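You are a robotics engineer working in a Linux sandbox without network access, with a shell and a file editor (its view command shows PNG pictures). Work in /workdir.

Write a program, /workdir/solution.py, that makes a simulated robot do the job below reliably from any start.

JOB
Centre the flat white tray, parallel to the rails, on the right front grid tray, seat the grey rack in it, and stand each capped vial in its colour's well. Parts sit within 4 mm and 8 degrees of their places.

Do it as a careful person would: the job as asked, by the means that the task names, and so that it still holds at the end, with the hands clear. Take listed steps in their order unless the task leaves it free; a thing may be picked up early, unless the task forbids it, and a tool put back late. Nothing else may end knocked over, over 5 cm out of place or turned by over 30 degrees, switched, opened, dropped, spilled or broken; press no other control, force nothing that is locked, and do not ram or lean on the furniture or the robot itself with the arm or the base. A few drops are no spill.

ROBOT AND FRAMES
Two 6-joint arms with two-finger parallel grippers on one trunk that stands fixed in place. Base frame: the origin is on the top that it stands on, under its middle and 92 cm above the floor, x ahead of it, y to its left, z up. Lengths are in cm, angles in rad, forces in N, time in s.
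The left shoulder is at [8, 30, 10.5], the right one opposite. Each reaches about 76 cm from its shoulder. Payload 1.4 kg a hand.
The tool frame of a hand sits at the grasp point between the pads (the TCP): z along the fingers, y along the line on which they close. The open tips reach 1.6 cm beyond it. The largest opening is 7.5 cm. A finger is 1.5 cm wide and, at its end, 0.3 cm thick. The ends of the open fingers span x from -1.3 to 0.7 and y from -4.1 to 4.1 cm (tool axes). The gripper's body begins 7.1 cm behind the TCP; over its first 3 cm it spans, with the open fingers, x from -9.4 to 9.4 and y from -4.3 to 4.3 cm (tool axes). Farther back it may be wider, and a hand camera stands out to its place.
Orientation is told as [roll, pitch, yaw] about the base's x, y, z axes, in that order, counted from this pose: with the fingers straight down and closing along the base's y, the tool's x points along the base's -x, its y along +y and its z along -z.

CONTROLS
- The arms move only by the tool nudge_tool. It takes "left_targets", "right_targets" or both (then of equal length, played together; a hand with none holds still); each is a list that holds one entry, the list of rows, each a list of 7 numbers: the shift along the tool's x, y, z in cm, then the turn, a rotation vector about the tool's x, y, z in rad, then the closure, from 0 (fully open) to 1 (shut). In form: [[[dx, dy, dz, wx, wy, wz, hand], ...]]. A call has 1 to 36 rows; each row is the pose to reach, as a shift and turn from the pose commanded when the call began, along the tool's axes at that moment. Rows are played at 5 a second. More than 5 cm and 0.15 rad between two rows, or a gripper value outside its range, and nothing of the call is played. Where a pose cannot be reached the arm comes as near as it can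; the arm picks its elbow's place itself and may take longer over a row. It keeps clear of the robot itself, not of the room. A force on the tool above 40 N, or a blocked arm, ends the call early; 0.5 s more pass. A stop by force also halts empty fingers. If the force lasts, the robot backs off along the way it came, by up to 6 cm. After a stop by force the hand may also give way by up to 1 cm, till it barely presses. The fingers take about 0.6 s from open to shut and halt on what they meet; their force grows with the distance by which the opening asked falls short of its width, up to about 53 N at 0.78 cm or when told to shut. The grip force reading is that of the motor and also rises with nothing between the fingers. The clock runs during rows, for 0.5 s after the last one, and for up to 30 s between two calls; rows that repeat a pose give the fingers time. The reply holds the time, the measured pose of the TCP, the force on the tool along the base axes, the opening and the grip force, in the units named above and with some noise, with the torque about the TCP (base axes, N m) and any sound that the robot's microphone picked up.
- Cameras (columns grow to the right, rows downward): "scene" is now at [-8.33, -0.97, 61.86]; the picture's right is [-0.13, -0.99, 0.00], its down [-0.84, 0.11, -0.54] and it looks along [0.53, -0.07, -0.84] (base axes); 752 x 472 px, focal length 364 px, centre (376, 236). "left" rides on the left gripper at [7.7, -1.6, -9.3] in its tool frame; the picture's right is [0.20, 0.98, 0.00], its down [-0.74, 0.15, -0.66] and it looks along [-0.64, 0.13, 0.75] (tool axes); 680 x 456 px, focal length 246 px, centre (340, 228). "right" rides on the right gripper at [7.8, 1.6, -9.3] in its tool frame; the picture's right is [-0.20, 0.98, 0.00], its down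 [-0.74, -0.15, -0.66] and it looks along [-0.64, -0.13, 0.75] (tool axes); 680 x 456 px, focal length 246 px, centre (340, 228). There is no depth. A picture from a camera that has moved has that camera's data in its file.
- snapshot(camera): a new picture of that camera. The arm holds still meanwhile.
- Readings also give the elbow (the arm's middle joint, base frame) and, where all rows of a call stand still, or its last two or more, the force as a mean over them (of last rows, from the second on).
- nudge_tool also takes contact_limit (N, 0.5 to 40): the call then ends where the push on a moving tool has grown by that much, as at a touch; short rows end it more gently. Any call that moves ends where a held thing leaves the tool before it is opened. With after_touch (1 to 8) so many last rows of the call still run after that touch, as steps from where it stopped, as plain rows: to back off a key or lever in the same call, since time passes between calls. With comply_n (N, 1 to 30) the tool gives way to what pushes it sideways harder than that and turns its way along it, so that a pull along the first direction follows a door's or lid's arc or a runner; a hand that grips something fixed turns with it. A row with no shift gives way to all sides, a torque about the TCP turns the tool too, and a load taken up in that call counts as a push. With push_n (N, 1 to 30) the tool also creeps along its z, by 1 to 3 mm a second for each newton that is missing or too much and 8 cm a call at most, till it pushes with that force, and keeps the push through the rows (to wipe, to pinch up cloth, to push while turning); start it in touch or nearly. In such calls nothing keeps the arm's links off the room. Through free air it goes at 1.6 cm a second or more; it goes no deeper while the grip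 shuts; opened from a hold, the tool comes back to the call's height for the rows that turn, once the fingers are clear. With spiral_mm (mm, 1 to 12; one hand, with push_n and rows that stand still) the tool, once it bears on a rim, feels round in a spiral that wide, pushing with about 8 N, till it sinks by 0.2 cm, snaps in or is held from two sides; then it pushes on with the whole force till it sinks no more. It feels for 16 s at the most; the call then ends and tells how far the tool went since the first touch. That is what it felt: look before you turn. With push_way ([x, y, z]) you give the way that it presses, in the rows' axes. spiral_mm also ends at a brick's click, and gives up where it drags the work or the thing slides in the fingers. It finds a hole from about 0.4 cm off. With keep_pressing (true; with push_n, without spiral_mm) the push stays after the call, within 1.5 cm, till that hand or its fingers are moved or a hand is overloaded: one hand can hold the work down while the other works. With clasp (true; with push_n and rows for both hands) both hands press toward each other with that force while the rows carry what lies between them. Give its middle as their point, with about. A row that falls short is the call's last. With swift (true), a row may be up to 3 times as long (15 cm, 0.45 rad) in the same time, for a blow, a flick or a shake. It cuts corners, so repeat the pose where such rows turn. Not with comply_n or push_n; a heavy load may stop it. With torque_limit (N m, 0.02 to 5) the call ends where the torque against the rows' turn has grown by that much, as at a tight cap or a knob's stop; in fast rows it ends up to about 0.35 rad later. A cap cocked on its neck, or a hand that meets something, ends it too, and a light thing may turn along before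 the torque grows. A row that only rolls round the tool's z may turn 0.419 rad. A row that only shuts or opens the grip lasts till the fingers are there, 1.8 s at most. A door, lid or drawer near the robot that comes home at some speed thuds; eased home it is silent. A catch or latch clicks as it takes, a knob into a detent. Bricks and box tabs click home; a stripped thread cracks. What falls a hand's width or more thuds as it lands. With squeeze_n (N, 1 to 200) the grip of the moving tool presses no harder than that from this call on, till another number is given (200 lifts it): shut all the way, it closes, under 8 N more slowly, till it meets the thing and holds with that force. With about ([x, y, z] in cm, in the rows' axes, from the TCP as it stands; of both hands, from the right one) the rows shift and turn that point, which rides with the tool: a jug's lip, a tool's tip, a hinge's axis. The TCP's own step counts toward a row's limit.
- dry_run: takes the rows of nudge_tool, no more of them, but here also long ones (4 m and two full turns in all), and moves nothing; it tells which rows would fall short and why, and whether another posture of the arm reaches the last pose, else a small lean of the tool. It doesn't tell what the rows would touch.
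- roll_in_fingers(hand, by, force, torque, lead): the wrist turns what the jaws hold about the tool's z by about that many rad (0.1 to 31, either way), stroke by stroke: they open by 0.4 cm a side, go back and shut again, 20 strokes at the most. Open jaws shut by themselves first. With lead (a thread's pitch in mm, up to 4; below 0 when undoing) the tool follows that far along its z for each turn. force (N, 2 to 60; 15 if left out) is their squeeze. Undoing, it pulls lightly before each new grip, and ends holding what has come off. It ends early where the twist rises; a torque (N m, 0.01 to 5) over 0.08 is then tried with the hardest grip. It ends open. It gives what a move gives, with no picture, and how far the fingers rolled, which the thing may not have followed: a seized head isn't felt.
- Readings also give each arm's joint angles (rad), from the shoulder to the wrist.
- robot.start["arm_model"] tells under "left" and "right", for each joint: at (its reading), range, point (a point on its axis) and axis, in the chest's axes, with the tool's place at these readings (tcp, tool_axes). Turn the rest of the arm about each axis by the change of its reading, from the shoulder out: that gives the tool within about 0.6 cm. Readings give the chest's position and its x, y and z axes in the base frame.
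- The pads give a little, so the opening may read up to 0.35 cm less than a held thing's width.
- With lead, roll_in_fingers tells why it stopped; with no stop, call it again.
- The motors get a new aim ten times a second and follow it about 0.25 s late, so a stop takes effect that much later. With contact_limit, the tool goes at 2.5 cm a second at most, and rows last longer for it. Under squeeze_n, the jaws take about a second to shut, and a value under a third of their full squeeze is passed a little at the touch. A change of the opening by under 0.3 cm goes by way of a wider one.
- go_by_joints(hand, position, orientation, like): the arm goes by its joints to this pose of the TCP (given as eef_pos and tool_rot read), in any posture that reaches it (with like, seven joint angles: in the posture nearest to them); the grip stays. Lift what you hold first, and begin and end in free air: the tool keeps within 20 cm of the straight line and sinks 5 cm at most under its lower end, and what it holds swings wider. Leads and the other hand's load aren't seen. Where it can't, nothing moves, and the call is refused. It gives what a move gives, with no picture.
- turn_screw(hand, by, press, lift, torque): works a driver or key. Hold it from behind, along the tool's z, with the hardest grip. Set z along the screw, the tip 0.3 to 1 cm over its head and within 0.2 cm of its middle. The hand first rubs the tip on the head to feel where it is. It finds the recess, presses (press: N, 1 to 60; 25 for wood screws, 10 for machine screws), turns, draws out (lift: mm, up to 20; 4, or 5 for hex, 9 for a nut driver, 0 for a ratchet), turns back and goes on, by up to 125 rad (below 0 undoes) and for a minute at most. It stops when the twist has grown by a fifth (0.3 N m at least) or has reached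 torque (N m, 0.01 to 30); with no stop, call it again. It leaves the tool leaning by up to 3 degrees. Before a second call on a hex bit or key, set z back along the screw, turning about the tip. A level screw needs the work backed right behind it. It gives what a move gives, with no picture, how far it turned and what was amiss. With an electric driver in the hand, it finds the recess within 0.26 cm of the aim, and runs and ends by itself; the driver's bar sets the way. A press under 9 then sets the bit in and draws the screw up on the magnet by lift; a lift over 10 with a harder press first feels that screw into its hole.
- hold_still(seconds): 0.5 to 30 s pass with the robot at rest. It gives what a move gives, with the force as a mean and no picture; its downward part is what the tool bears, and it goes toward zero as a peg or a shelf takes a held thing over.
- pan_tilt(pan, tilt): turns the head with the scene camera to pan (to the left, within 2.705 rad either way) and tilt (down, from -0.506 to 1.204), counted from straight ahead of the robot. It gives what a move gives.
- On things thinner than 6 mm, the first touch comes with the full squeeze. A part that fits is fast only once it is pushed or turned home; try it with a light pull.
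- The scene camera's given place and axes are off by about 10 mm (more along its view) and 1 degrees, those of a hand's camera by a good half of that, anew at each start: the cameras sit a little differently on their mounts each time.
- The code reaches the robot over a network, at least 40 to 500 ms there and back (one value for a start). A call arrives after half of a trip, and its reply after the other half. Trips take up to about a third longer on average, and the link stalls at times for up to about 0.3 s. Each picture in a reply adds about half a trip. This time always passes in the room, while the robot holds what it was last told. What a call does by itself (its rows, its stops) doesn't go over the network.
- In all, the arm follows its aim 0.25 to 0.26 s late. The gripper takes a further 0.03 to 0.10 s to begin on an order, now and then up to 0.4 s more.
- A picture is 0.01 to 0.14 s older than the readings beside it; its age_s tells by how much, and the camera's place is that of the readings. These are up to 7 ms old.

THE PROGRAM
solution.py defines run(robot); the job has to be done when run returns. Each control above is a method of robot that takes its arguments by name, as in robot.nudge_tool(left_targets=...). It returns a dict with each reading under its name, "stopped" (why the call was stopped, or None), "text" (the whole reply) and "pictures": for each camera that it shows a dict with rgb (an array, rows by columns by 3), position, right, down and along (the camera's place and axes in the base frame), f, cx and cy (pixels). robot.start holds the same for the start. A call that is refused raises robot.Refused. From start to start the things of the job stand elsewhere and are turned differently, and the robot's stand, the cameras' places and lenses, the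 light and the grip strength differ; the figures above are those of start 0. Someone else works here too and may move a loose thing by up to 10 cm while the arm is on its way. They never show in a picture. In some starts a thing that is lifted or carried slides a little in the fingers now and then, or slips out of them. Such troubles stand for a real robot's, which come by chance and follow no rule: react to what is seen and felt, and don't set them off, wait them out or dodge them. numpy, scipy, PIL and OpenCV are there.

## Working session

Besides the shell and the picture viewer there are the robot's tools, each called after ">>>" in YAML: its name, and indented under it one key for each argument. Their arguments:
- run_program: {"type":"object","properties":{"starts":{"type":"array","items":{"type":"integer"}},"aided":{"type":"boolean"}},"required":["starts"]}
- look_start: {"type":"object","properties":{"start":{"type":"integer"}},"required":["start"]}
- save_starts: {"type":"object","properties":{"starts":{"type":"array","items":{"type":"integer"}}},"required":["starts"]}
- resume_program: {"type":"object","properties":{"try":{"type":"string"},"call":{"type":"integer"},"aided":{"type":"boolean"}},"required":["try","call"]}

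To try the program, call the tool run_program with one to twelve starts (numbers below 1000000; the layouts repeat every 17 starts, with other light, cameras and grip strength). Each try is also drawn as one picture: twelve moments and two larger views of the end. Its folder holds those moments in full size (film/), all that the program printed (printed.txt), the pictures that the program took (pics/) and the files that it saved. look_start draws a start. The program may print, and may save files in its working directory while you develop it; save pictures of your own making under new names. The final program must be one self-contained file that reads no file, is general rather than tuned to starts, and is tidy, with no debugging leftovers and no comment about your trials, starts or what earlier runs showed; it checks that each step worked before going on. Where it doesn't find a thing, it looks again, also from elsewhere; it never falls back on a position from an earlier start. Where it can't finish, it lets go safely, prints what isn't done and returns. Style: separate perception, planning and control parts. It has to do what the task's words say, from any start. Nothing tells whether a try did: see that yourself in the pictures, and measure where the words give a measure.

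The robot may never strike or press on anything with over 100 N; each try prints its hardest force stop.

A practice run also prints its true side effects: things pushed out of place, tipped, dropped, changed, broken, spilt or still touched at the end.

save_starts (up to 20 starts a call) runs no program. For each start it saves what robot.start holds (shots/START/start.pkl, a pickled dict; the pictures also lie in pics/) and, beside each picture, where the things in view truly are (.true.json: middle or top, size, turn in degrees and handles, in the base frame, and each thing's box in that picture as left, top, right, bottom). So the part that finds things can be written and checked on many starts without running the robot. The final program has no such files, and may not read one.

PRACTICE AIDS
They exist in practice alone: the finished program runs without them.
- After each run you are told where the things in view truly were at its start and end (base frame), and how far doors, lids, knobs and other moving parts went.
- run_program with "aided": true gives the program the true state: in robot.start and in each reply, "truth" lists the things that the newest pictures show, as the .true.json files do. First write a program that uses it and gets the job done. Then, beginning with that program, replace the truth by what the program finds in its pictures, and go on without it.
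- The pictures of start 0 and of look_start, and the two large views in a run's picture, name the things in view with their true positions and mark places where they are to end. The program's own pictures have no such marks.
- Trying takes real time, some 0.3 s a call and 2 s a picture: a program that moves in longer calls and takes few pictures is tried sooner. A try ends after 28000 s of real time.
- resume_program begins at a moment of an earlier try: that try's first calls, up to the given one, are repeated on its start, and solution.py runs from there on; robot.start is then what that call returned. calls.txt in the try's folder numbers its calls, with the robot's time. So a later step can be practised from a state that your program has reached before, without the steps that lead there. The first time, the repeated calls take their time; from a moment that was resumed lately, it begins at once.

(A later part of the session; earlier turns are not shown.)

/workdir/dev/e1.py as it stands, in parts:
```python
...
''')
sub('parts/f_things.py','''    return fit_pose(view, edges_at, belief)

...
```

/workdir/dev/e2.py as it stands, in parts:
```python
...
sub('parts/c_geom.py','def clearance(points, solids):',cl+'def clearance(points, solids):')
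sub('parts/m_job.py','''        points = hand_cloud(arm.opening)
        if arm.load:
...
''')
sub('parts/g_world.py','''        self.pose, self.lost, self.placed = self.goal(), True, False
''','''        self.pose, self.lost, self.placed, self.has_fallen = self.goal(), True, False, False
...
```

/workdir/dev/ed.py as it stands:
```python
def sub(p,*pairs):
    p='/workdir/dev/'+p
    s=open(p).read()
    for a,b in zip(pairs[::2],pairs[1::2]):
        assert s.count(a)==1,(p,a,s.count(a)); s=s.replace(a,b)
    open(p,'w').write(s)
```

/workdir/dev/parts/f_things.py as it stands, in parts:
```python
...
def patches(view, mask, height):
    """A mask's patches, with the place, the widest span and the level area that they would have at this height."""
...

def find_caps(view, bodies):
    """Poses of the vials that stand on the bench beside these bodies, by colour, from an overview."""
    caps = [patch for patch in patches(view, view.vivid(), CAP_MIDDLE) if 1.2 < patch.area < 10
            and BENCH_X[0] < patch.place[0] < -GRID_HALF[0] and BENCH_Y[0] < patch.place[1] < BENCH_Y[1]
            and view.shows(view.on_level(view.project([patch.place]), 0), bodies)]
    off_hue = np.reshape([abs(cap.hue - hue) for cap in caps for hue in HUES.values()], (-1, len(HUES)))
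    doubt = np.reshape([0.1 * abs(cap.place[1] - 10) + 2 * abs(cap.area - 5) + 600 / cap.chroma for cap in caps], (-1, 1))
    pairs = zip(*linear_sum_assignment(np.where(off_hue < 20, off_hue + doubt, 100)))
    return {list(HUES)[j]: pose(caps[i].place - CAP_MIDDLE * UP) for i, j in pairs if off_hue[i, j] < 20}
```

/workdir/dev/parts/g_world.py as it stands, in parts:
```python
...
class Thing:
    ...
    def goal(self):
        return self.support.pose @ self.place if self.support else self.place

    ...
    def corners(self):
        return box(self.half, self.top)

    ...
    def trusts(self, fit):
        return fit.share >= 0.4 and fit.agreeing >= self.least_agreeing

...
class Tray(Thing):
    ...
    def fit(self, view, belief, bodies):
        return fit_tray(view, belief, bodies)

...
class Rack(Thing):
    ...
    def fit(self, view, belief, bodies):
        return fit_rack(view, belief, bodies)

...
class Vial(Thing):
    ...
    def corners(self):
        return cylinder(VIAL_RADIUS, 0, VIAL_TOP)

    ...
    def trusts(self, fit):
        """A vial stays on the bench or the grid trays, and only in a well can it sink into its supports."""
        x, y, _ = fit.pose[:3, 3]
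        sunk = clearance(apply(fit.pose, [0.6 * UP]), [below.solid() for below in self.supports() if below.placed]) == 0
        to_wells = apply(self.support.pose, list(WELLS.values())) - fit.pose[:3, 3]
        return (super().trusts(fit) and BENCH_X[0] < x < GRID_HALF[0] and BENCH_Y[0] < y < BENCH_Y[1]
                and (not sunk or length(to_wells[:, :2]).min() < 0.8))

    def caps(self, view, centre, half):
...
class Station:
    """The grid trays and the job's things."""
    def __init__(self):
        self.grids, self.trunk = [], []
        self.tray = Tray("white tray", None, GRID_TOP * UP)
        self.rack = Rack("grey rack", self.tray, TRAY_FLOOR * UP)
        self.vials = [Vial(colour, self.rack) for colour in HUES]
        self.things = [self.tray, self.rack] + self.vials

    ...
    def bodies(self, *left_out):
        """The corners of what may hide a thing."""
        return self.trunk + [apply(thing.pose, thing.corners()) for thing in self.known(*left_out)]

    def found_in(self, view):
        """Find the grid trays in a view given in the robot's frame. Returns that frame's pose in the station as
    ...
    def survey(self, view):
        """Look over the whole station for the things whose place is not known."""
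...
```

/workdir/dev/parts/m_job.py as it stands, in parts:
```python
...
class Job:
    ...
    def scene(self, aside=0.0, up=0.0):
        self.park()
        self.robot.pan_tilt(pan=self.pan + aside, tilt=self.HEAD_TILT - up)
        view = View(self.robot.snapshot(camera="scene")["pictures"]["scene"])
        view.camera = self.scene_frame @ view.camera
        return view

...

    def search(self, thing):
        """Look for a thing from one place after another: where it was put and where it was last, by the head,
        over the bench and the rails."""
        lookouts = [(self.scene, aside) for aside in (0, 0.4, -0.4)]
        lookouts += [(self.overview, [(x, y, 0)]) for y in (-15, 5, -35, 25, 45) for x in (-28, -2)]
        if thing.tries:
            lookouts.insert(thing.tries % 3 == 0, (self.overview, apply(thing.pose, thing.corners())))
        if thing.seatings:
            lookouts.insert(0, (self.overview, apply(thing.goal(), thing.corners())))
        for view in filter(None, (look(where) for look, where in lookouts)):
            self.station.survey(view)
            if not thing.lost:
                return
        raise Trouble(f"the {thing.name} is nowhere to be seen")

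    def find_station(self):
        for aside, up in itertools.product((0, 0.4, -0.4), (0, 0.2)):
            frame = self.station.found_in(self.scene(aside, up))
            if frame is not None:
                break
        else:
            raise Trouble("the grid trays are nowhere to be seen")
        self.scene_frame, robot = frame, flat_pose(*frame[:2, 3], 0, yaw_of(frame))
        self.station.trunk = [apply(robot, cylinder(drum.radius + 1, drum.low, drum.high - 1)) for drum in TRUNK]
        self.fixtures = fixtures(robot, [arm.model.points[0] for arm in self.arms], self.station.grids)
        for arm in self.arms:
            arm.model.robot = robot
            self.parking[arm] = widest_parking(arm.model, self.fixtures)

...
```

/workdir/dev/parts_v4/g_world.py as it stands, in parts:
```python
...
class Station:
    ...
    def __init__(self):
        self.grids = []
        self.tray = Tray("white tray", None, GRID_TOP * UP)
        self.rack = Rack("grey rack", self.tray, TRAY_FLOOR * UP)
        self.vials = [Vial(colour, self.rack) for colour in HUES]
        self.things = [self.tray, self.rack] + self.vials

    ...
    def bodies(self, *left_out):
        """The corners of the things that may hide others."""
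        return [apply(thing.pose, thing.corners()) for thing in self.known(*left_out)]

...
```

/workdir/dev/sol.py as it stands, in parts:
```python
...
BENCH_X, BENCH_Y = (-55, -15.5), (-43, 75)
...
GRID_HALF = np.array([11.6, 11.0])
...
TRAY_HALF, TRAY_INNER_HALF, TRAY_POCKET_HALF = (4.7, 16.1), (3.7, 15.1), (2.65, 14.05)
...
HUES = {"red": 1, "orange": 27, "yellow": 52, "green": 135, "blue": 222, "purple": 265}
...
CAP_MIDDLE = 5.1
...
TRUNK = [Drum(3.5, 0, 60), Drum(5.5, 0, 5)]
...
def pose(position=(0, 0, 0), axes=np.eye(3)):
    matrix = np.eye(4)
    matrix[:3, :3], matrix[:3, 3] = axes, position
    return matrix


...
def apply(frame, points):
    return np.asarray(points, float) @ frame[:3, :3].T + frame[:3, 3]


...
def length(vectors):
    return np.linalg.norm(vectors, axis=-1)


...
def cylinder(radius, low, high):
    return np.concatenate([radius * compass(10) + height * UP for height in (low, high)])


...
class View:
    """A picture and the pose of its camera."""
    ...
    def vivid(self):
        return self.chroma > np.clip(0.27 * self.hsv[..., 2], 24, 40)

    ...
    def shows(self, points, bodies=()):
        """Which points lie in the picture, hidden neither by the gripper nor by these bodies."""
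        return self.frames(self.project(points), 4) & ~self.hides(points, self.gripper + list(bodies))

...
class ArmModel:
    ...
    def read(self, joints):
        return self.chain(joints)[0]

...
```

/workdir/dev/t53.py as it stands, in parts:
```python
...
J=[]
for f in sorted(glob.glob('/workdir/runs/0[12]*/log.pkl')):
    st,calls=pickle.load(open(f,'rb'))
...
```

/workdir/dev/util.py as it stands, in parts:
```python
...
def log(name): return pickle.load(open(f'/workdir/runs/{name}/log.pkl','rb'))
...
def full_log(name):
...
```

View /workdir/pics/a.png

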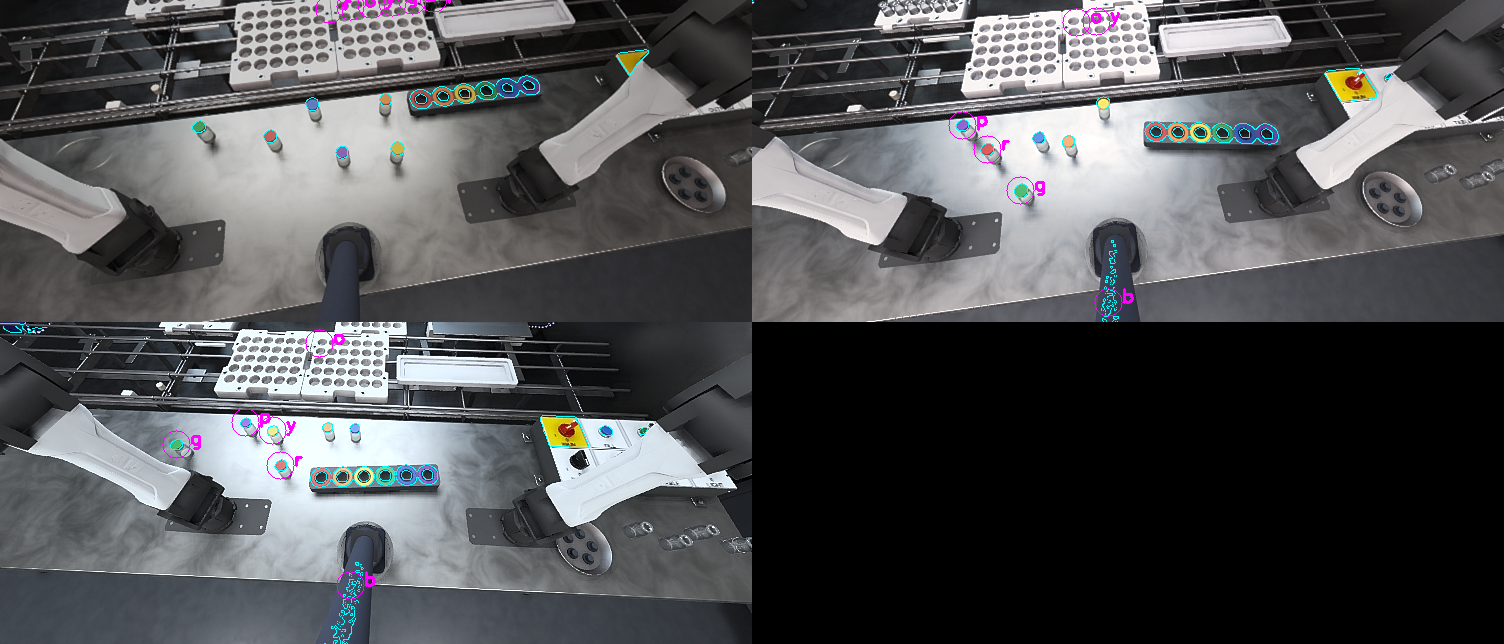

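```bash
cd /workdir/dev; python - <<'E'
from ed import sub
sub('parts/g_world.py','self.grids, self.trunk = [], []','self.grids = []','''"""The corners of what may hide a thing."""
        return self.trunk + [apply''','''"""The corners of the things that may hide others."""
        return [apply''','''        return (super().trusts(fit) and BENCH_X[0] < x < GRID_HALF[0] and BENCH_Y[0] < y < BENCH_Y[1]
                and (not sunk or length(to_wells[:, :2]).min() < 0.8))
''','''        return super().trusts(fit) and (on_bench or on_grids) and (not sunk or length(to_wells[:, :2]).min() < 0.8)
''','''        x, y, _ = fit.pose[:3, 3]
''','''        x, y, _ = fit.pose[:3, 3]
        on_grids = abs(x) < GRID_HALF[0] and -(TRAY_HALF if abs(x) < TRAY_HALF[0] else GRID_HALF)[1] < y < 3 * GRID_HALF[1]
''','(on_bench or on_grids)','(over_bench(x, y) or on_grids)')
sub('parts/f_things.py','''            and BENCH_X[0] < patch.place[0] < -GRID_HALF[0] and BENCH_Y[0] < patch.place[1] < BENCH_Y[1]
            and view.shows(''','''            and patch.chroma > 40 and over_bench(*patch.place[:2])
            and view.shows(''','def find_caps(view','''def over_bench(x, y):
    return BENCH_X[0] < x < -GRID_HALF[0] and BENCH_Y[0] < y < BENCH_Y[1]


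def find_caps(view''')
sub('parts/m_job.py','''        self.station.trunk = [apply(robot, cylinder(drum.radius + 1, drum.low, drum.high - 1)) for drum in TRUNK]
''','')
s=open('parts/m_job.py').read()
a=s.index('    def search(self, thing):'); b=s.index('        for view in filter(None,')
s=s[:a]+'''    def search(self, thing):
        """Look for a thing where it was put and where it was last, by the head, and all over the bench and the grid
        trays. The order changes from try to try, so that no look-alike misleads for good."""
        spots = itertools.compress((thing.goal(), thing.pose), (thing.seatings, thing.tries))
        near = [(self.overview, apply(spot, thing.corners())) for spot in spots]
        by_head = [(self.scene, aside) for aside in (0, 0.4, -0.4)]
        around = [(self.overview, [(x, y, 0)]) for x in (-28, -2) for y in (5, -15, 25, -35, 45)]
        lookouts = [by_head + around + near, near + by_head + around, by_head + near + around][thing.tries % 3]
'''+s[b:]
open('parts/m_job.py','w').write(s)
E
bash build.sh dev; cat > t60.py <<'E'
from util import *
import os
T=[];F=[];bad=0;n=0
for run in sorted(glob.glob('/workdir/runs/0[12]*/log.pkl')):
    name=run.split('/')[3]
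    if name<'015': continue
    st,calls=full_log(name); sc=[r for n_,kw,r in calls if n_=='snapshot' and kw['camera']=='scene']
    if len(sc)<2 or not sc[1].get('truth') or 'rgb' not in sc[1]['pictures']['scene']: continue
    tr={t['name'].split()[0].split('-')[0]:np.array(t['centre']) for n_,kw,r in calls[:[id(c[2]) for c in calls].index(id(sc[1]))+1] if not isinstance(r,str) for t in r.get('truth') or []}
    s=Station(); fr=s.found_in(View(sc[0]['pictures']['scene'])); v=View(sc[1]['pictures']['scene']); v.camera=fr@v.camera; s.survey(v); n+=1
    for t in s.things:
        k={'white':'flat'}.get(t.name.split()[0],t.name.split()[0])
        if k in tr and (t.lost or length(t.pose[:2,3]-(tr[k]-tr['central'])[:2])>1.2): print(name,t.name,t.lost,t.pose[:2,3],(tr[k]-tr['central'])[:2])
    for p in patches(v,v.vivid(),CAP_MIDDLE):
        if 1.2<p.area<10 and over_bench(*p.place[:2]):
            (T if any(c in tr and length(p.place[:2]-(tr[c]-tr['central'])[:2])<1.5 for c in HUES) else F).append(p.chroma) if view_ok(v,p,s) else 0
print(n,'true',np.sort(T)[:8],'false',np.sort(F)[::-1][:20])
E
sed -i '1a def view_ok(v,p,s): return v.shows(v.on_level(v.project([p.place]),0),s.bodies(*s.vials))[0]' t60.py; timeout 560 python t60.py
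```

```text
017_start23 grey rack True [0. 0.] [-28.9 -14.9]
017_start23 red vial True [ 0.   11.25] [-19.9  23.3]
017_start23 orange vial True [0.   6.75] [-27.7   8.7]
017_start23 yellow vial True [0.   2.25] [-32.6   7.7]
017_start23 green vial True [ 0.   -2.25] [-34.3  20.4]
017_start23 blue vial True [ 0.   -6.75] [-22.1  11.7]
017_start23 purple vial True [  0.   -11.25] [-22.4  17.5]
018_start23 grey rack True [0. 0.] [-28.9 -14.9]
018_start23 red vial True [ 0.   11.25] [-19.9  23.3]
018_start23 orange vial True [0.   6.75] [-27.7   8.7]
018_start23 yellow vial True [0.   2.25] [-32.6   7.7]
018_start23 green vial True [ 0.   -2.25] [-34.3  20.4]
018_start23 blue vial True [ 0.   -6.75] [-22.1  11.7]
018_start23 purple vial True [  0.   -11.25] [-22.4  17.5]
019_start23 grey rack True [0. 0.] [-28.9 -14.9]
019_start23 red vial True [ 0.   11.25] [-19.9  23.3]
019_start23 orange vial True [0.   6.75] [-27.7   8.7]
019_start23 yellow vial True [0.   2.25] [-32.6   7.7]
019_start23 green vial True [ 0.   -2.25] [-34.3  20.4]
019_start23 blue vial True [ 0.   -6.75] [-22.1  11.7]
019_start23 purple vial True [  0.   -11.25] [-22.4  17.5]
019_start32 grey rack True [0. 0.] [-27.8 -13.7]
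019_start32 red vial True [ 0.   11.25] [-26.8  29.9]
019_start32 orange vial True [0.   6.75] [-29.5   6.7]
019_start32 yellow vial True [0.   2.25] [-31.2  11.9]
019_start32 green vial True [ 0.   -2.25] [-36.7  18.5]
019_start32 blue vial True [ 0.   -6.75] [-25.9  15.7]
019_start32 purple vial True [  0.   -11.25] [-25.9  24.4]
021_start40 grey rack True [0. 0.] [-28.9 -14.9]
021_start40 red vial True [ 0.   11.25] [-19.9  23.3]
021_start40 orange vial True [0.   6.75] [-27.7   8.7]
021_start40 yellow vial True [0.   2.25] [-32.6   7.7]
021_start40 green vial True [ 0.   -2.25] [-34.3  20.4]
021_start40 blue vial True [ 0.   -6.75] [-22.1  11.7]
021_start40 purple vial True [  0.   -11.25] [-22.4  17.5]
43 true [65.43 65.55 65.8  66.86 67.44 68.63 68.71 68.76] false [72.27 70.65 70.32 66.97 65.61 62.87 62.71 27.53 24.97 24.51 24.39 24.37]
```

```bash
cd /workdir; f(){ awk -v a=$2 -v b=$3 '$1>=a && $1<=b' runs/024_start$1/trace.txt | grep -vE "fit grid|track True grey" | awk '{k=$2 $3 $4 $5; if (k==p) next; p=k; print}' | cut -c1-125; echo; }; f 41 345 359; f 41 555 567 | grep -E "pick|NOT"; f 41 580 620 | grep -E "pick|NOT"; grep -E "pick.*yellow" runs/024_start62/trace.txt; f 50 84 112; f 50 490 502
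```

```text
349 allows NOT follow reach
356 reach 0.12 [0.02 0.07 0.42]
357 track True green [-33.25 29.1 -0. 0.49 -0.4 0. ] (81, 0.86) T [-33.2 29. ] z2.6 f0.0 y19 t0
358 allows NOT follow lower
359 !!!! Setback: the right arm would meet the robot's own body

566 allows NOT follow lower
580 allows NOT may_take <genexpr>
583 pick right green vial 45/-31 [-0.28 -0.28] -1.5 0.9 ====
592 allows NOT follow lower
608 allows NOT may_take <genexpr>
435 pick right yellow vial 30/0 [0. 0.] 1.5 0.7 ====
579 pick right yellow vial 30/0 [0. 0.] 1.5 1.5 ====
598 pick right yellow vial 30/0 [0. 0.] 1.5 1.5 ====
618 pick right yellow vial 30/0 [0. 0.] 1.5 1.5 ====
679 pick left yellow vial -120/-40 [0.26 0.45] 0.0 5.3 ====
86 lower True [-0.07 0.08 0.05] z 2.25 [0.4, -1.3, 0.5]
87 track True white [ -0.64 -29.55 0.07 0.24 -0.31 -0.06] (146, 0.8) T [ -0.3 -29.4] z0.9 f0.0 y0 t0
88 grasp 2.08
89 follow_held white [ -0.6 -29.59 0.02 0.18 0.57 -0.73] (111, 0.72) T [ -0.5 -29.4] z0.9 f0.0 y0 t0
93 !!!! Setback: the right arm did not get there: stopped in row 1 (right hand): the held thing left the tool; the commanded 
96 search white tray
101 !!!! Setback: no hand can take it from where it is
101 search white tray
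107 pick right white tray 91/-40 [-3.67 4.49] 0.0 5.3 ====
110 locate True white [ -3.01 -28.71 0.35 0.44 18.24 0.03] (103, 0.53) T [ -1.8 -29.5] z0.3 f-2.0 y0 t17
112 reach 0.12 [-0.02 -0.02 -0.03]

490 locate True purple [-35.65 9.62 -0.02 -0.06 0.01 -0. ] (69, 0.73) T [-35.7 9.6] z2.6 f0.0 y12 t0
496 reach 0.12 [ 0.02 0.03 -0.12]
497 track True purple [-35.62 9.61 -0.03 0.22 0.02 0. ] (73, 0.78) T [-35.7 9.6] z2.6 f0.0 y12 t0
501 lower True [0.03 0.1 0.02] z 3.76 [-0.3, -0.2, 0.6]
502 track False purple [-35.62 9.61 -0.03 0.22 0.02 0. ] (73, 0.78) T [-35.7 9.6] z2.6 f0.0 y12 t0
502 !!!! Setback: it was lost from sight
```

```bash
cd /workdir/dev && ls && wc -l parts/*.py && cat build.sh && ls /workdir/runs | tail -20
```

```text
build.sh
dry.pkl
e1.py
e2.py
e3.py
e4.py
ed.py
ev_017_start28.pkl
ev_018_start17.pkl
ev_018_start22.pkl
ev_018_start23.pkl
ev_018_start26.pkl
ev_018_start27.pkl
ev_018_start29.pkl
ev_021_start28.pkl
ev_021_start35.pkl
ev_021_start37.pkl
ev_021_start40.pkl
ev_023_start28.pkl
exp1.py
exp2.py
exp3.py
fits_008.pkl
fits_010.pkl
fits_011.pkl
fits_012_start3.pkl
fits_012_start4.pkl
fits_012_start7.pkl
fits_013_start1.pkl
fits_013_start10.pkl
fits_013_start14.pkl
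fits_013_start4.pkl
fits_013_start8.pkl
fixes.pkl
kin.py
mont.py
moves_013_start1.pkl
moves_013_start10.pkl
moves_013_start14.pkl
moves_013_start4.pkl
moves_013_start8.pkl
o1.txt
o2.txt
off.py
parts
parts_v2
parts_v3
parts_v4
pic.py
rec.py
replay.py
sol.py
t1.py
t10.py
t11.py
t12.py
t13.py
t14.py
t15.py
t16.py
t17.py
t18.py
t19.py
t2.py
t20.py
t21.py
t22.py
t23.py
t24.py
t25.py
t26.py
t27.py
t28.py
t29.py
t3.py
t30.py
t31.py
t32.py
t33.py
t34.py
t4.py
t40.py
t41.py
t42.py
t43.py
t44.py
t5.py
t50.py
t51.py
t52.py
t53.py
t54.py
t55.py
t56.py
t57.py
t58.py
t59.py
t6.py
t60.py
t7.py
t8.py
t9.py
util.py
v0.py
views3.pkl
   63 parts/a_head.py
  139 parts/c_geom.py
  181 parts/d_view.py
  105 parts/e_grid.py
  195 parts/f_things.py
  317 parts/g_world.py
  100 parts/h_model.py
  228 parts/i_plan.py
  223 parts/k_arm.py
  322 parts/m_job.py
 1873 total
#!/bin/bash
cd /workdir/dev; cat parts/*.py > sol.py
if [ "$1" = dev ]; then cat sol.py rec.py > ../solution.py; elif [ "$1" = final ]; then cp sol.py ../solution.py; fi
021_start38
021_start40
021_start45
022_start45
023_start28
023_start34
023_start38
023_start45
024_start34
024_start41
024_start42
024_start43
024_start44
024_start46
024_start47
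024_start48
024_start49
024_start50
024_start52
024_start62
```

```bash
cd /workdir/dev && cat parts/a_head.py parts/m_job.py
```

```text
"""Set the white tray on the right front grid tray, seat the rack in it and stand the vials in their wells.

Lengths are in cm and angles in rad. Poses are 4 x 4 matrices in the station frame, unless named otherwise. That frame
lies at bench level under the middle of the right front grid tray, with y along the rails and z up. A thing's own
frame lies in the middle of its foot, with y along its length.

The parts of this file: shapes and geometry, perception, planning, control, and the job's steps.
"""
import contextlib
import functools
import itertools
from collections import namedtuple

import cv2
import numpy as np
from scipy.optimize import linear_sum_assignment
from scipy.spatial import ConvexHull
from scipy.spatial.transform import Rotation

# ======================================================================================================
# Shapes and geometry
# ======================================================================================================

UP = np.array([0.0, 0.0, 1.0])
FINGERS_DOWN = np.diag([-1.0, 1.0, -1.0])
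FULL_OPENING = 7.5
TOLERANCE = 0.38
GRIPPER_CENTRE, WRIST_POINT = (-4.4, 0, -9), (-4.4, 0, -16.5)

# The free stretch of the bench, between the rails, the control panel and the equipment at its left end.
BENCH_X, BENCH_Y = (-55, -15.5), (-43, 75)
PANEL_TOP = 10

GRID_TOP = 2.8
GRID_HALF = np.array([11.6, 11.0])
GRID_HOLE_RADIUS = 1.43
GRID_PITCH = np.array([3.645, 3.245, 0])
GRID_HOLES = np.array([GRID_PITCH * (i - 2, j - 2.5, 0) + GRID_TOP * UP for i in range(5) for j in range(6)])

TRAY_HALF, TRAY_INNER_HALF, TRAY_POCKET_HALF = (4.7, 16.1), (3.7, 15.1), (2.65, 14.05)
TRAY_TOP, TRAY_LEDGE, TRAY_FLOOR = 1.8, 1.1, 0.48

RACK_HALF, RACK_TOP = (2.35, 13.7), 2.4
RING_RADII = (1.44, 2.05)
WELL_DEPTH = 1.6
HUES = {"red": 1, "orange": 27, "yellow": 52, "green": 135, "blue": 222, "purple": 265}
WELLS = {colour: np.array([0, 4.5 * (2.5 - i), RACK_TOP]) for i, colour in enumerate(HUES)}

VIAL_RADIUS, VIAL_TOP = 1.25, 5.25
CAP_MIDDLE = 5.1

# The opaque pieces of a vial: its coloured cap, the crimp below that, and the pale cake at its bottom.
Drum = namedtuple("Drum", "radius low high")
CAP, CRIMP, CAKE = Drum(1.11, 4.99, 5.21), Drum(1.03, 4.3, 4.99), Drum(1.11, 0.14, 1.24)

# An upright box, grown sideways by a radius.
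Solid = namedtuple("Solid", "pose half top radius")

TRUNK = [Drum(3.5, 0, 60), Drum(5.5, 0, 5)]

# An arm's base as solids: its column, and the ridge over its foot plate that the robot keeps the hands out of.
ARM_BASE = [((0, 0), 14, 4.8), ((0, 10), 7, 0)]

# ======================================================================================================
# The job's steps
# ======================================================================================================

class Job:
    HEAD_TILT = 0.98
    MOST_TRIES, MOST_STEPS = 10, 60
    FEELING_WAYS = [(0, 0), (0, 0), (0.18, 0), (-0.18, 0), (0, 0.18), (0, -0.18)]

    def __init__(self, robot):
        self.robot, self.station = robot, Station()
        self.left, self.right = self.arms = Arm(robot, "left"), Arm(robot, "right")
        self.working_arms = []
        self.parking = {self.left: parking_posture(0), self.right: parking_posture(1)}
        self.pan = robot.start["head pan, tilt"][0]
        self.scene_frame = np.eye(4)
        self.fixtures = []

    # --- Getting about ---

    def solids(self, *left_out):
        return self.fixtures + [thing.solid() for thing in self.station.known(*left_out)]

    def solids_around(self, thing, where):
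        """What the hand has to keep clear of with a thing at this pose. Its place leaves room for the fingers."""
        return self.solids(thing, *(thing.supports() if gap(where, thing.goal(), 0) < 2 else []))

    def travel(self, arm, joints, settling=Arm.SETTLING):
        """Go to a posture by the first way that the robot allows. A load is carried low."""
        points, ways, height = hand_cloud(arm.opening), SWEEPS, 9.5
        if arm.load:
            points = np.r_[points, apply(inverse(arm.grip), cloud([arm.load.corners()], 12))]
            ways, height = [carriage, *SWEEPS], 6.5
        arm.renew_aim()
        for way in ways:
            with contextlib.suppress(OutOfReach):
                arm.follow(route(arm.model, arm.joints, joints, way, height, points, self.solids(arm.load)), settling)
                return
        raise OutOfReach(f"the {arm.hand} arm has no way there")

    def park(self, *left_out):
        for arm in self.arms:
            if arm not in left_out and abs(arm.joints - self.parking[arm]).max() > 0.1:
                self.travel(arm, self.parking[arm], settling=0)

    def bring(self, arm, joints):
        """Bring one arm into a posture, with the other one out of its way."""
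        self.park(arm)
        self.travel(arm, joints)

    # --- Looking ---

    def scene(self, aside=0.0, up=0.0):
        self.park()
        self.robot.pan_tilt(pan=self.pan + aside, tilt=self.HEAD_TILT - up)
        view = View(self.robot.snapshot(camera="scene")["pictures"]["scene"])
        view.camera = self.scene_frame @ view.camera
        return view

    def overview(self, points):
        """A hand camera's view from above of these points, or None where no arm gets there."""
        points, middle = np.array(points, float), np.mean(points, 0)
        for arm in sorted(self.working_arms, key=lambda arm: length(arm.tool[:3, 3] - middle)):
            postures = overview_postures(arm.model, middle, self.solids())
            for joints in sorted(postures, key=lambda joints: -arm.would_show(joints, points).sum()):
                self.park(arm)
                if arm.may_take(joints):
                    arm.opening = FULL_OPENING
                    with contextlib.suppress(OutOfReach):
                        self.travel(arm, joints)
                        return arm.look()
        return None

    def search(self, thing):
        """Look for a thing where it was put and where it was last, by the head, and all over the bench and the grid
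        trays. The order changes from try to try, so that no look-alike misleads for good."""
        spots = itertools.compress((thing.goal(), thing.pose), (thing.seatings, thing.tries))
        near = [(self.overview, apply(spot, thing.corners())) for spot in spots]
        by_head = [(self.scene, aside) for aside in (0, 0.4, -0.4)]
        around = [(self.overview, [(x, y, 0)]) for x in (-28, -2) for y in (5, -15, 25, -35, 45)]
        lookouts = [by_head + around + near, near + by_head + around, by_head + near + around][thing.tries % 3]
        for view in filter(None, (look(where) for look, where in lookouts)):
            self.station.survey(view)
            if not thing.lost:
                return
        raise Trouble(f"the {thing.name} is nowhere to be seen")

    def find_station(self):
        for aside, up in itertools.product((0, 0.4, -0.4), (0, 0.2)):
            frame = self.station.found_in(self.scene(aside, up))
            if frame is not None:
                break
        else:
            raise Trouble("the grid trays are nowhere to be seen")
        self.scene_frame, robot = frame, flat_pose(*frame[:2, 3], 0, yaw_of(frame))
        self.fixtures = fixtures(robot, [arm.model.points[0] for arm in self.arms], self.station.grids)
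        for arm in self.arms:
            arm.model.robot = robot
            self.parking[arm] = widest_parking(arm.model, self.fixtures)

    def calibrate(self, arm):
        """Learn where the hand and its camera truly are, by looking at the grid trays in several postures."""
        looks = []
        for joints in calibration_postures(arm.model, self.station.grids, self.solids(), 9):
            if self.attempt(self.bring, arm, joints):
                looks.append((arm.look(), arm.joints))
        if len(looks) > 4 and arm.calibrated_by(looks, self.station):
            self.working_arms.append(arm)
        else:
            raise Trouble(f"the {arm.hand} arm could not be calibrated")

    def measuring_view(self, things):
        """A view of these things' places that is tied to the grid trays."""
        view = self.overview(np.concatenate([apply(thing.goal(), thing.corners()) for thing in things]))
        if not (view and self.station.ties(view)):
            view = self.scene()
            if not self.station.ties(view):
                raise Trouble("the grid tray was not seen")
        return view

    def inspect(self, latest):
        """Measure from above whether the latest thing and those that it rests on sit in their places."""
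        view = self.measuring_view([latest if latest in self.station.vials else self.station.tray])
        for thing in reversed(latest.supports()):
            if thing.shows_in(view):
                self.station.judge(view, thing)
        self.station.judge(view, latest)

    def inspect_all(self):
        """Measure whether all that was placed still sits, looking again for what the fingers hide."""
        unseen = [thing for thing in self.station.things if thing.placed]
        for _ in range(3):
            if unseen:
                view = self.measuring_view(unseen)
                for thing in [thing for thing in unseen if thing.shows_in(view)]:
                    self.station.judge(view, thing)
                    unseen.remove(thing)

    # --- Choosing a move ---

    def plan_move(self, thing, start, goal):
        """The best plan whose postures the robot allows, or None."""
        solids = functools.partial(self.solids_around, thing)
        for plan in plan_moves(self.working_arms, thing, start, solids(start), goal, solids(goal)):
            self.park(plan.arm)
            ends = plan.start @ taking_stance(HANDLING[type(thing)], plan)[0], plan.goal @ plan.grip
            if all(plan.arm.may_take(plan.arm.model.nearest_joints(end)) for end in ends):
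                return plan
        return None

    def plan_setting_aside(self, thing):
        """A move to a free spot of the bench from which the thing can later be brought to its place."""
        for spot in free_spots(thing, self.right.model.robot[1, 3], self.solids(thing)):
            plan = self.plan_move(thing, thing.pose, spot)
            if plan and self.plan_move(thing, spot, thing.goal()):
                return plan
        raise Trouble("no hand can take it from where it is")

    # --- Picking up ---

    def approach(self, thing, plan):
        """Bring the open fingers around a thing, looking again on the way down."""
        arm, handling, expected = plan.arm, HANDLING[type(thing)], thing.pose
        stance, arm.opening = taking_stance(handling, plan)
        self.bring(arm, arm.model.nearest_joints(raised(expected @ stance, handling.rise + 4)))
        view = arm.look()
        if not self.station.locate(view, thing, 12):
            raise Trouble("it was gone when the hand came")
        if self.station.notices_moves(view, thing) or thing.shift_from(expected) > 2:
            raise Trouble("things had moved when the hand came")
        thing.pose = thing.alike(expected)
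        arm.reach(raised(thing.pose @ stance, handling.rise), 0.12)
        self.look_closely(arm, thing)
        if not arm.lower(thing.pose @ stance, 0.6):
            raise Trouble("the fingers met something on their way down")
        view = self.look_closely(arm, thing)
        if thing is self.station.tray and thing.shift_from(thing.goal()) < 3 and thing.shift_from(expected) < 0.8:
            thing.pose[1, 3] = (self.station.pose_in(view) @ expected)[1, 3]

    def look_closely(self, arm, thing):
        view = arm.look()
        if not self.station.track(view, thing, thing.close_spread):
            raise Trouble("it was lost from sight")
        return view

    def pick(self, thing, plan):
        arm, thing.placed = plan.arm, False
        thing.failed_grips.append(plan.grip)
        self.approach(thing, plan)
        arm.grasp(thing, plan.grip[:3, 3])
        self.check_grip(arm)
        thing.failed_grips.pop()
        arm.reach(arm.lift(3), 0.3)
        self.check_grip(arm)

    def check_grip(self, arm):
        """See whether and how the fingers still hold their load. Returns the view."""
        if not arm.holds():
            raise Trouble("it is not between the fingers")
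        view = arm.look()
        self.station.follow_held(view, arm.load, arm.tool, arm.load.grip_at_width(arm.grip, arm.width))
        arm.grip = inverse(arm.load.pose) @ arm.tool
        return view

    # --- Putting down ---

    def carry(self, arm, goal, height):
        """Carry the load above a goal, anew if it slides on the way. Returns the spin with which it arrives."""
        handling, solids = HANDLING[type(arm.load)], self.solids_around(arm.load, goal)
        for _ in range(4):
            grip = arm.grip
            spin = next((spin for _, spin in leaving_spins(arm.model, handling, goal, grip, solids)
                         if arm.may_take(arm.model.nearest_joints(goal @ spin @ grip))), None)
            if spin is None:
                break
            self.bring(arm, arm.model.nearest_joints(raised(goal @ spin @ grip, height)))
            self.check_grip(arm)
            if gap(grip, arm.grip) < 0.8:
                return spin
        raise Trouble("it cannot be put down as it is held")

    def set_down(self, arm, spot):
        goal = spot @ self.carry(arm, spot, 2.5)
        arm.reach(raised(goal @ arm.grip, 0.8), 0.2)
        self.check_grip(arm)
        arm.lower(raised(goal @ arm.grip, -0.2))
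        arm.release()

    def seat(self, arm):
        """Line the load up with its place, lower it in and let go. Where it catches, feel a little to each side."""
        thing, depth = arm.load, HANDLING[type(arm.load)].depth
        spin = self.carry(arm, thing.goal(), depth + 2.5)
        for aside in self.FEELING_WAYS:
            for tolerance in (0.15, 0.08):
                goal = self.station.goal_in(self.check_grip(arm), thing) @ spin
                tool = seating_pose(goal, arm.grip, depth) @ pose((*aside, 0))
                arm.reach(raised(tool, depth + 0.6), tolerance)
            if arm.lower(raised(tool, max(depth - 0.9, 0))):
                arm.lower(raised(tool, -0.2))
                arm.release()
                thing.note_seating()
                return
            arm.lift(1.5)
        thing.doubt_supports()
        raise Trouble("it would not go into its place")

    # --- The job as a whole ---

    def recover(self, arm):
        """After a trouble, put back what the hand still holds, and get the fingers clear."""
        if arm.holds():
            with contextlib.suppress(Trouble, self.robot.Refused):
                arm.lift(2)
                self.set_down(arm, arm.origin)
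        if arm.holds():
            arm.feel_down()
            arm.release()
        elif arm.load:
            arm.load.note_fall(arm.tool @ inverse(arm.grip))
            arm.load = None
        if arm.tool[2, 3] < 12:
            arm.set_opening(min(max(arm.opening, arm.width + 1), FULL_OPENING))
            arm.lift(4)

    def attempt(self, step, *arguments):
        """Take a step, and tell whether it went through."""
        try:
            step(*arguments)
            return True
        except (Trouble, self.robot.Refused) as trouble:
            print(f"Setback: {trouble}")
        for arm in self.arms:
            with contextlib.suppress(Trouble, self.robot.Refused):
                self.recover(arm)
        return False

    def handle(self, thing):
        """Bring a thing to its place; where that cannot be done in one move or is not due yet, to a free spot."""
        if thing.is_due() and thing.sits():
            self.inspect(thing)
            return
        placing = thing.is_due() and self.plan_move(thing, thing.pose, thing.goal())
        plan = placing or self.plan_setting_aside(thing)
        self.pick(thing, plan)
        if not placing:
            self.set_down(plan.arm, plan.goal)
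            return
        self.seat(plan.arm)
        if thing in self.station.vials:
            self.station.judge_in_rack(plan.arm.look(), thing)
        else:
            self.inspect(thing)

    def see_to(self, thing):
        if thing.lost:
            thing.tries += 0 if self.attempt(self.search, thing) else 3
            return
        thing.tries += 1
        if not self.attempt(self.handle, thing):
            thing.lost, thing.placed = True, False

    def do(self):
        if not self.attempt(self.find_station):
            return
        for arm in 2 * self.arms:
            if arm not in self.working_arms:
                self.attempt(self.calibrate, arm)
        for _ in range(self.MOST_STEPS):
            if not self.station.next_thing(self.MOST_TRIES):
                self.attempt(self.inspect_all)
            thing = self.station.next_thing(self.MOST_TRIES)
            if not thing:
                return
            self.see_to(thing)


def run(robot):
    job = Job(robot)
    job.do()
    job.attempt(job.park)
    for thing in job.station.unplaced():
        print(f"Not done: the {thing.name} is not in its place.")
```

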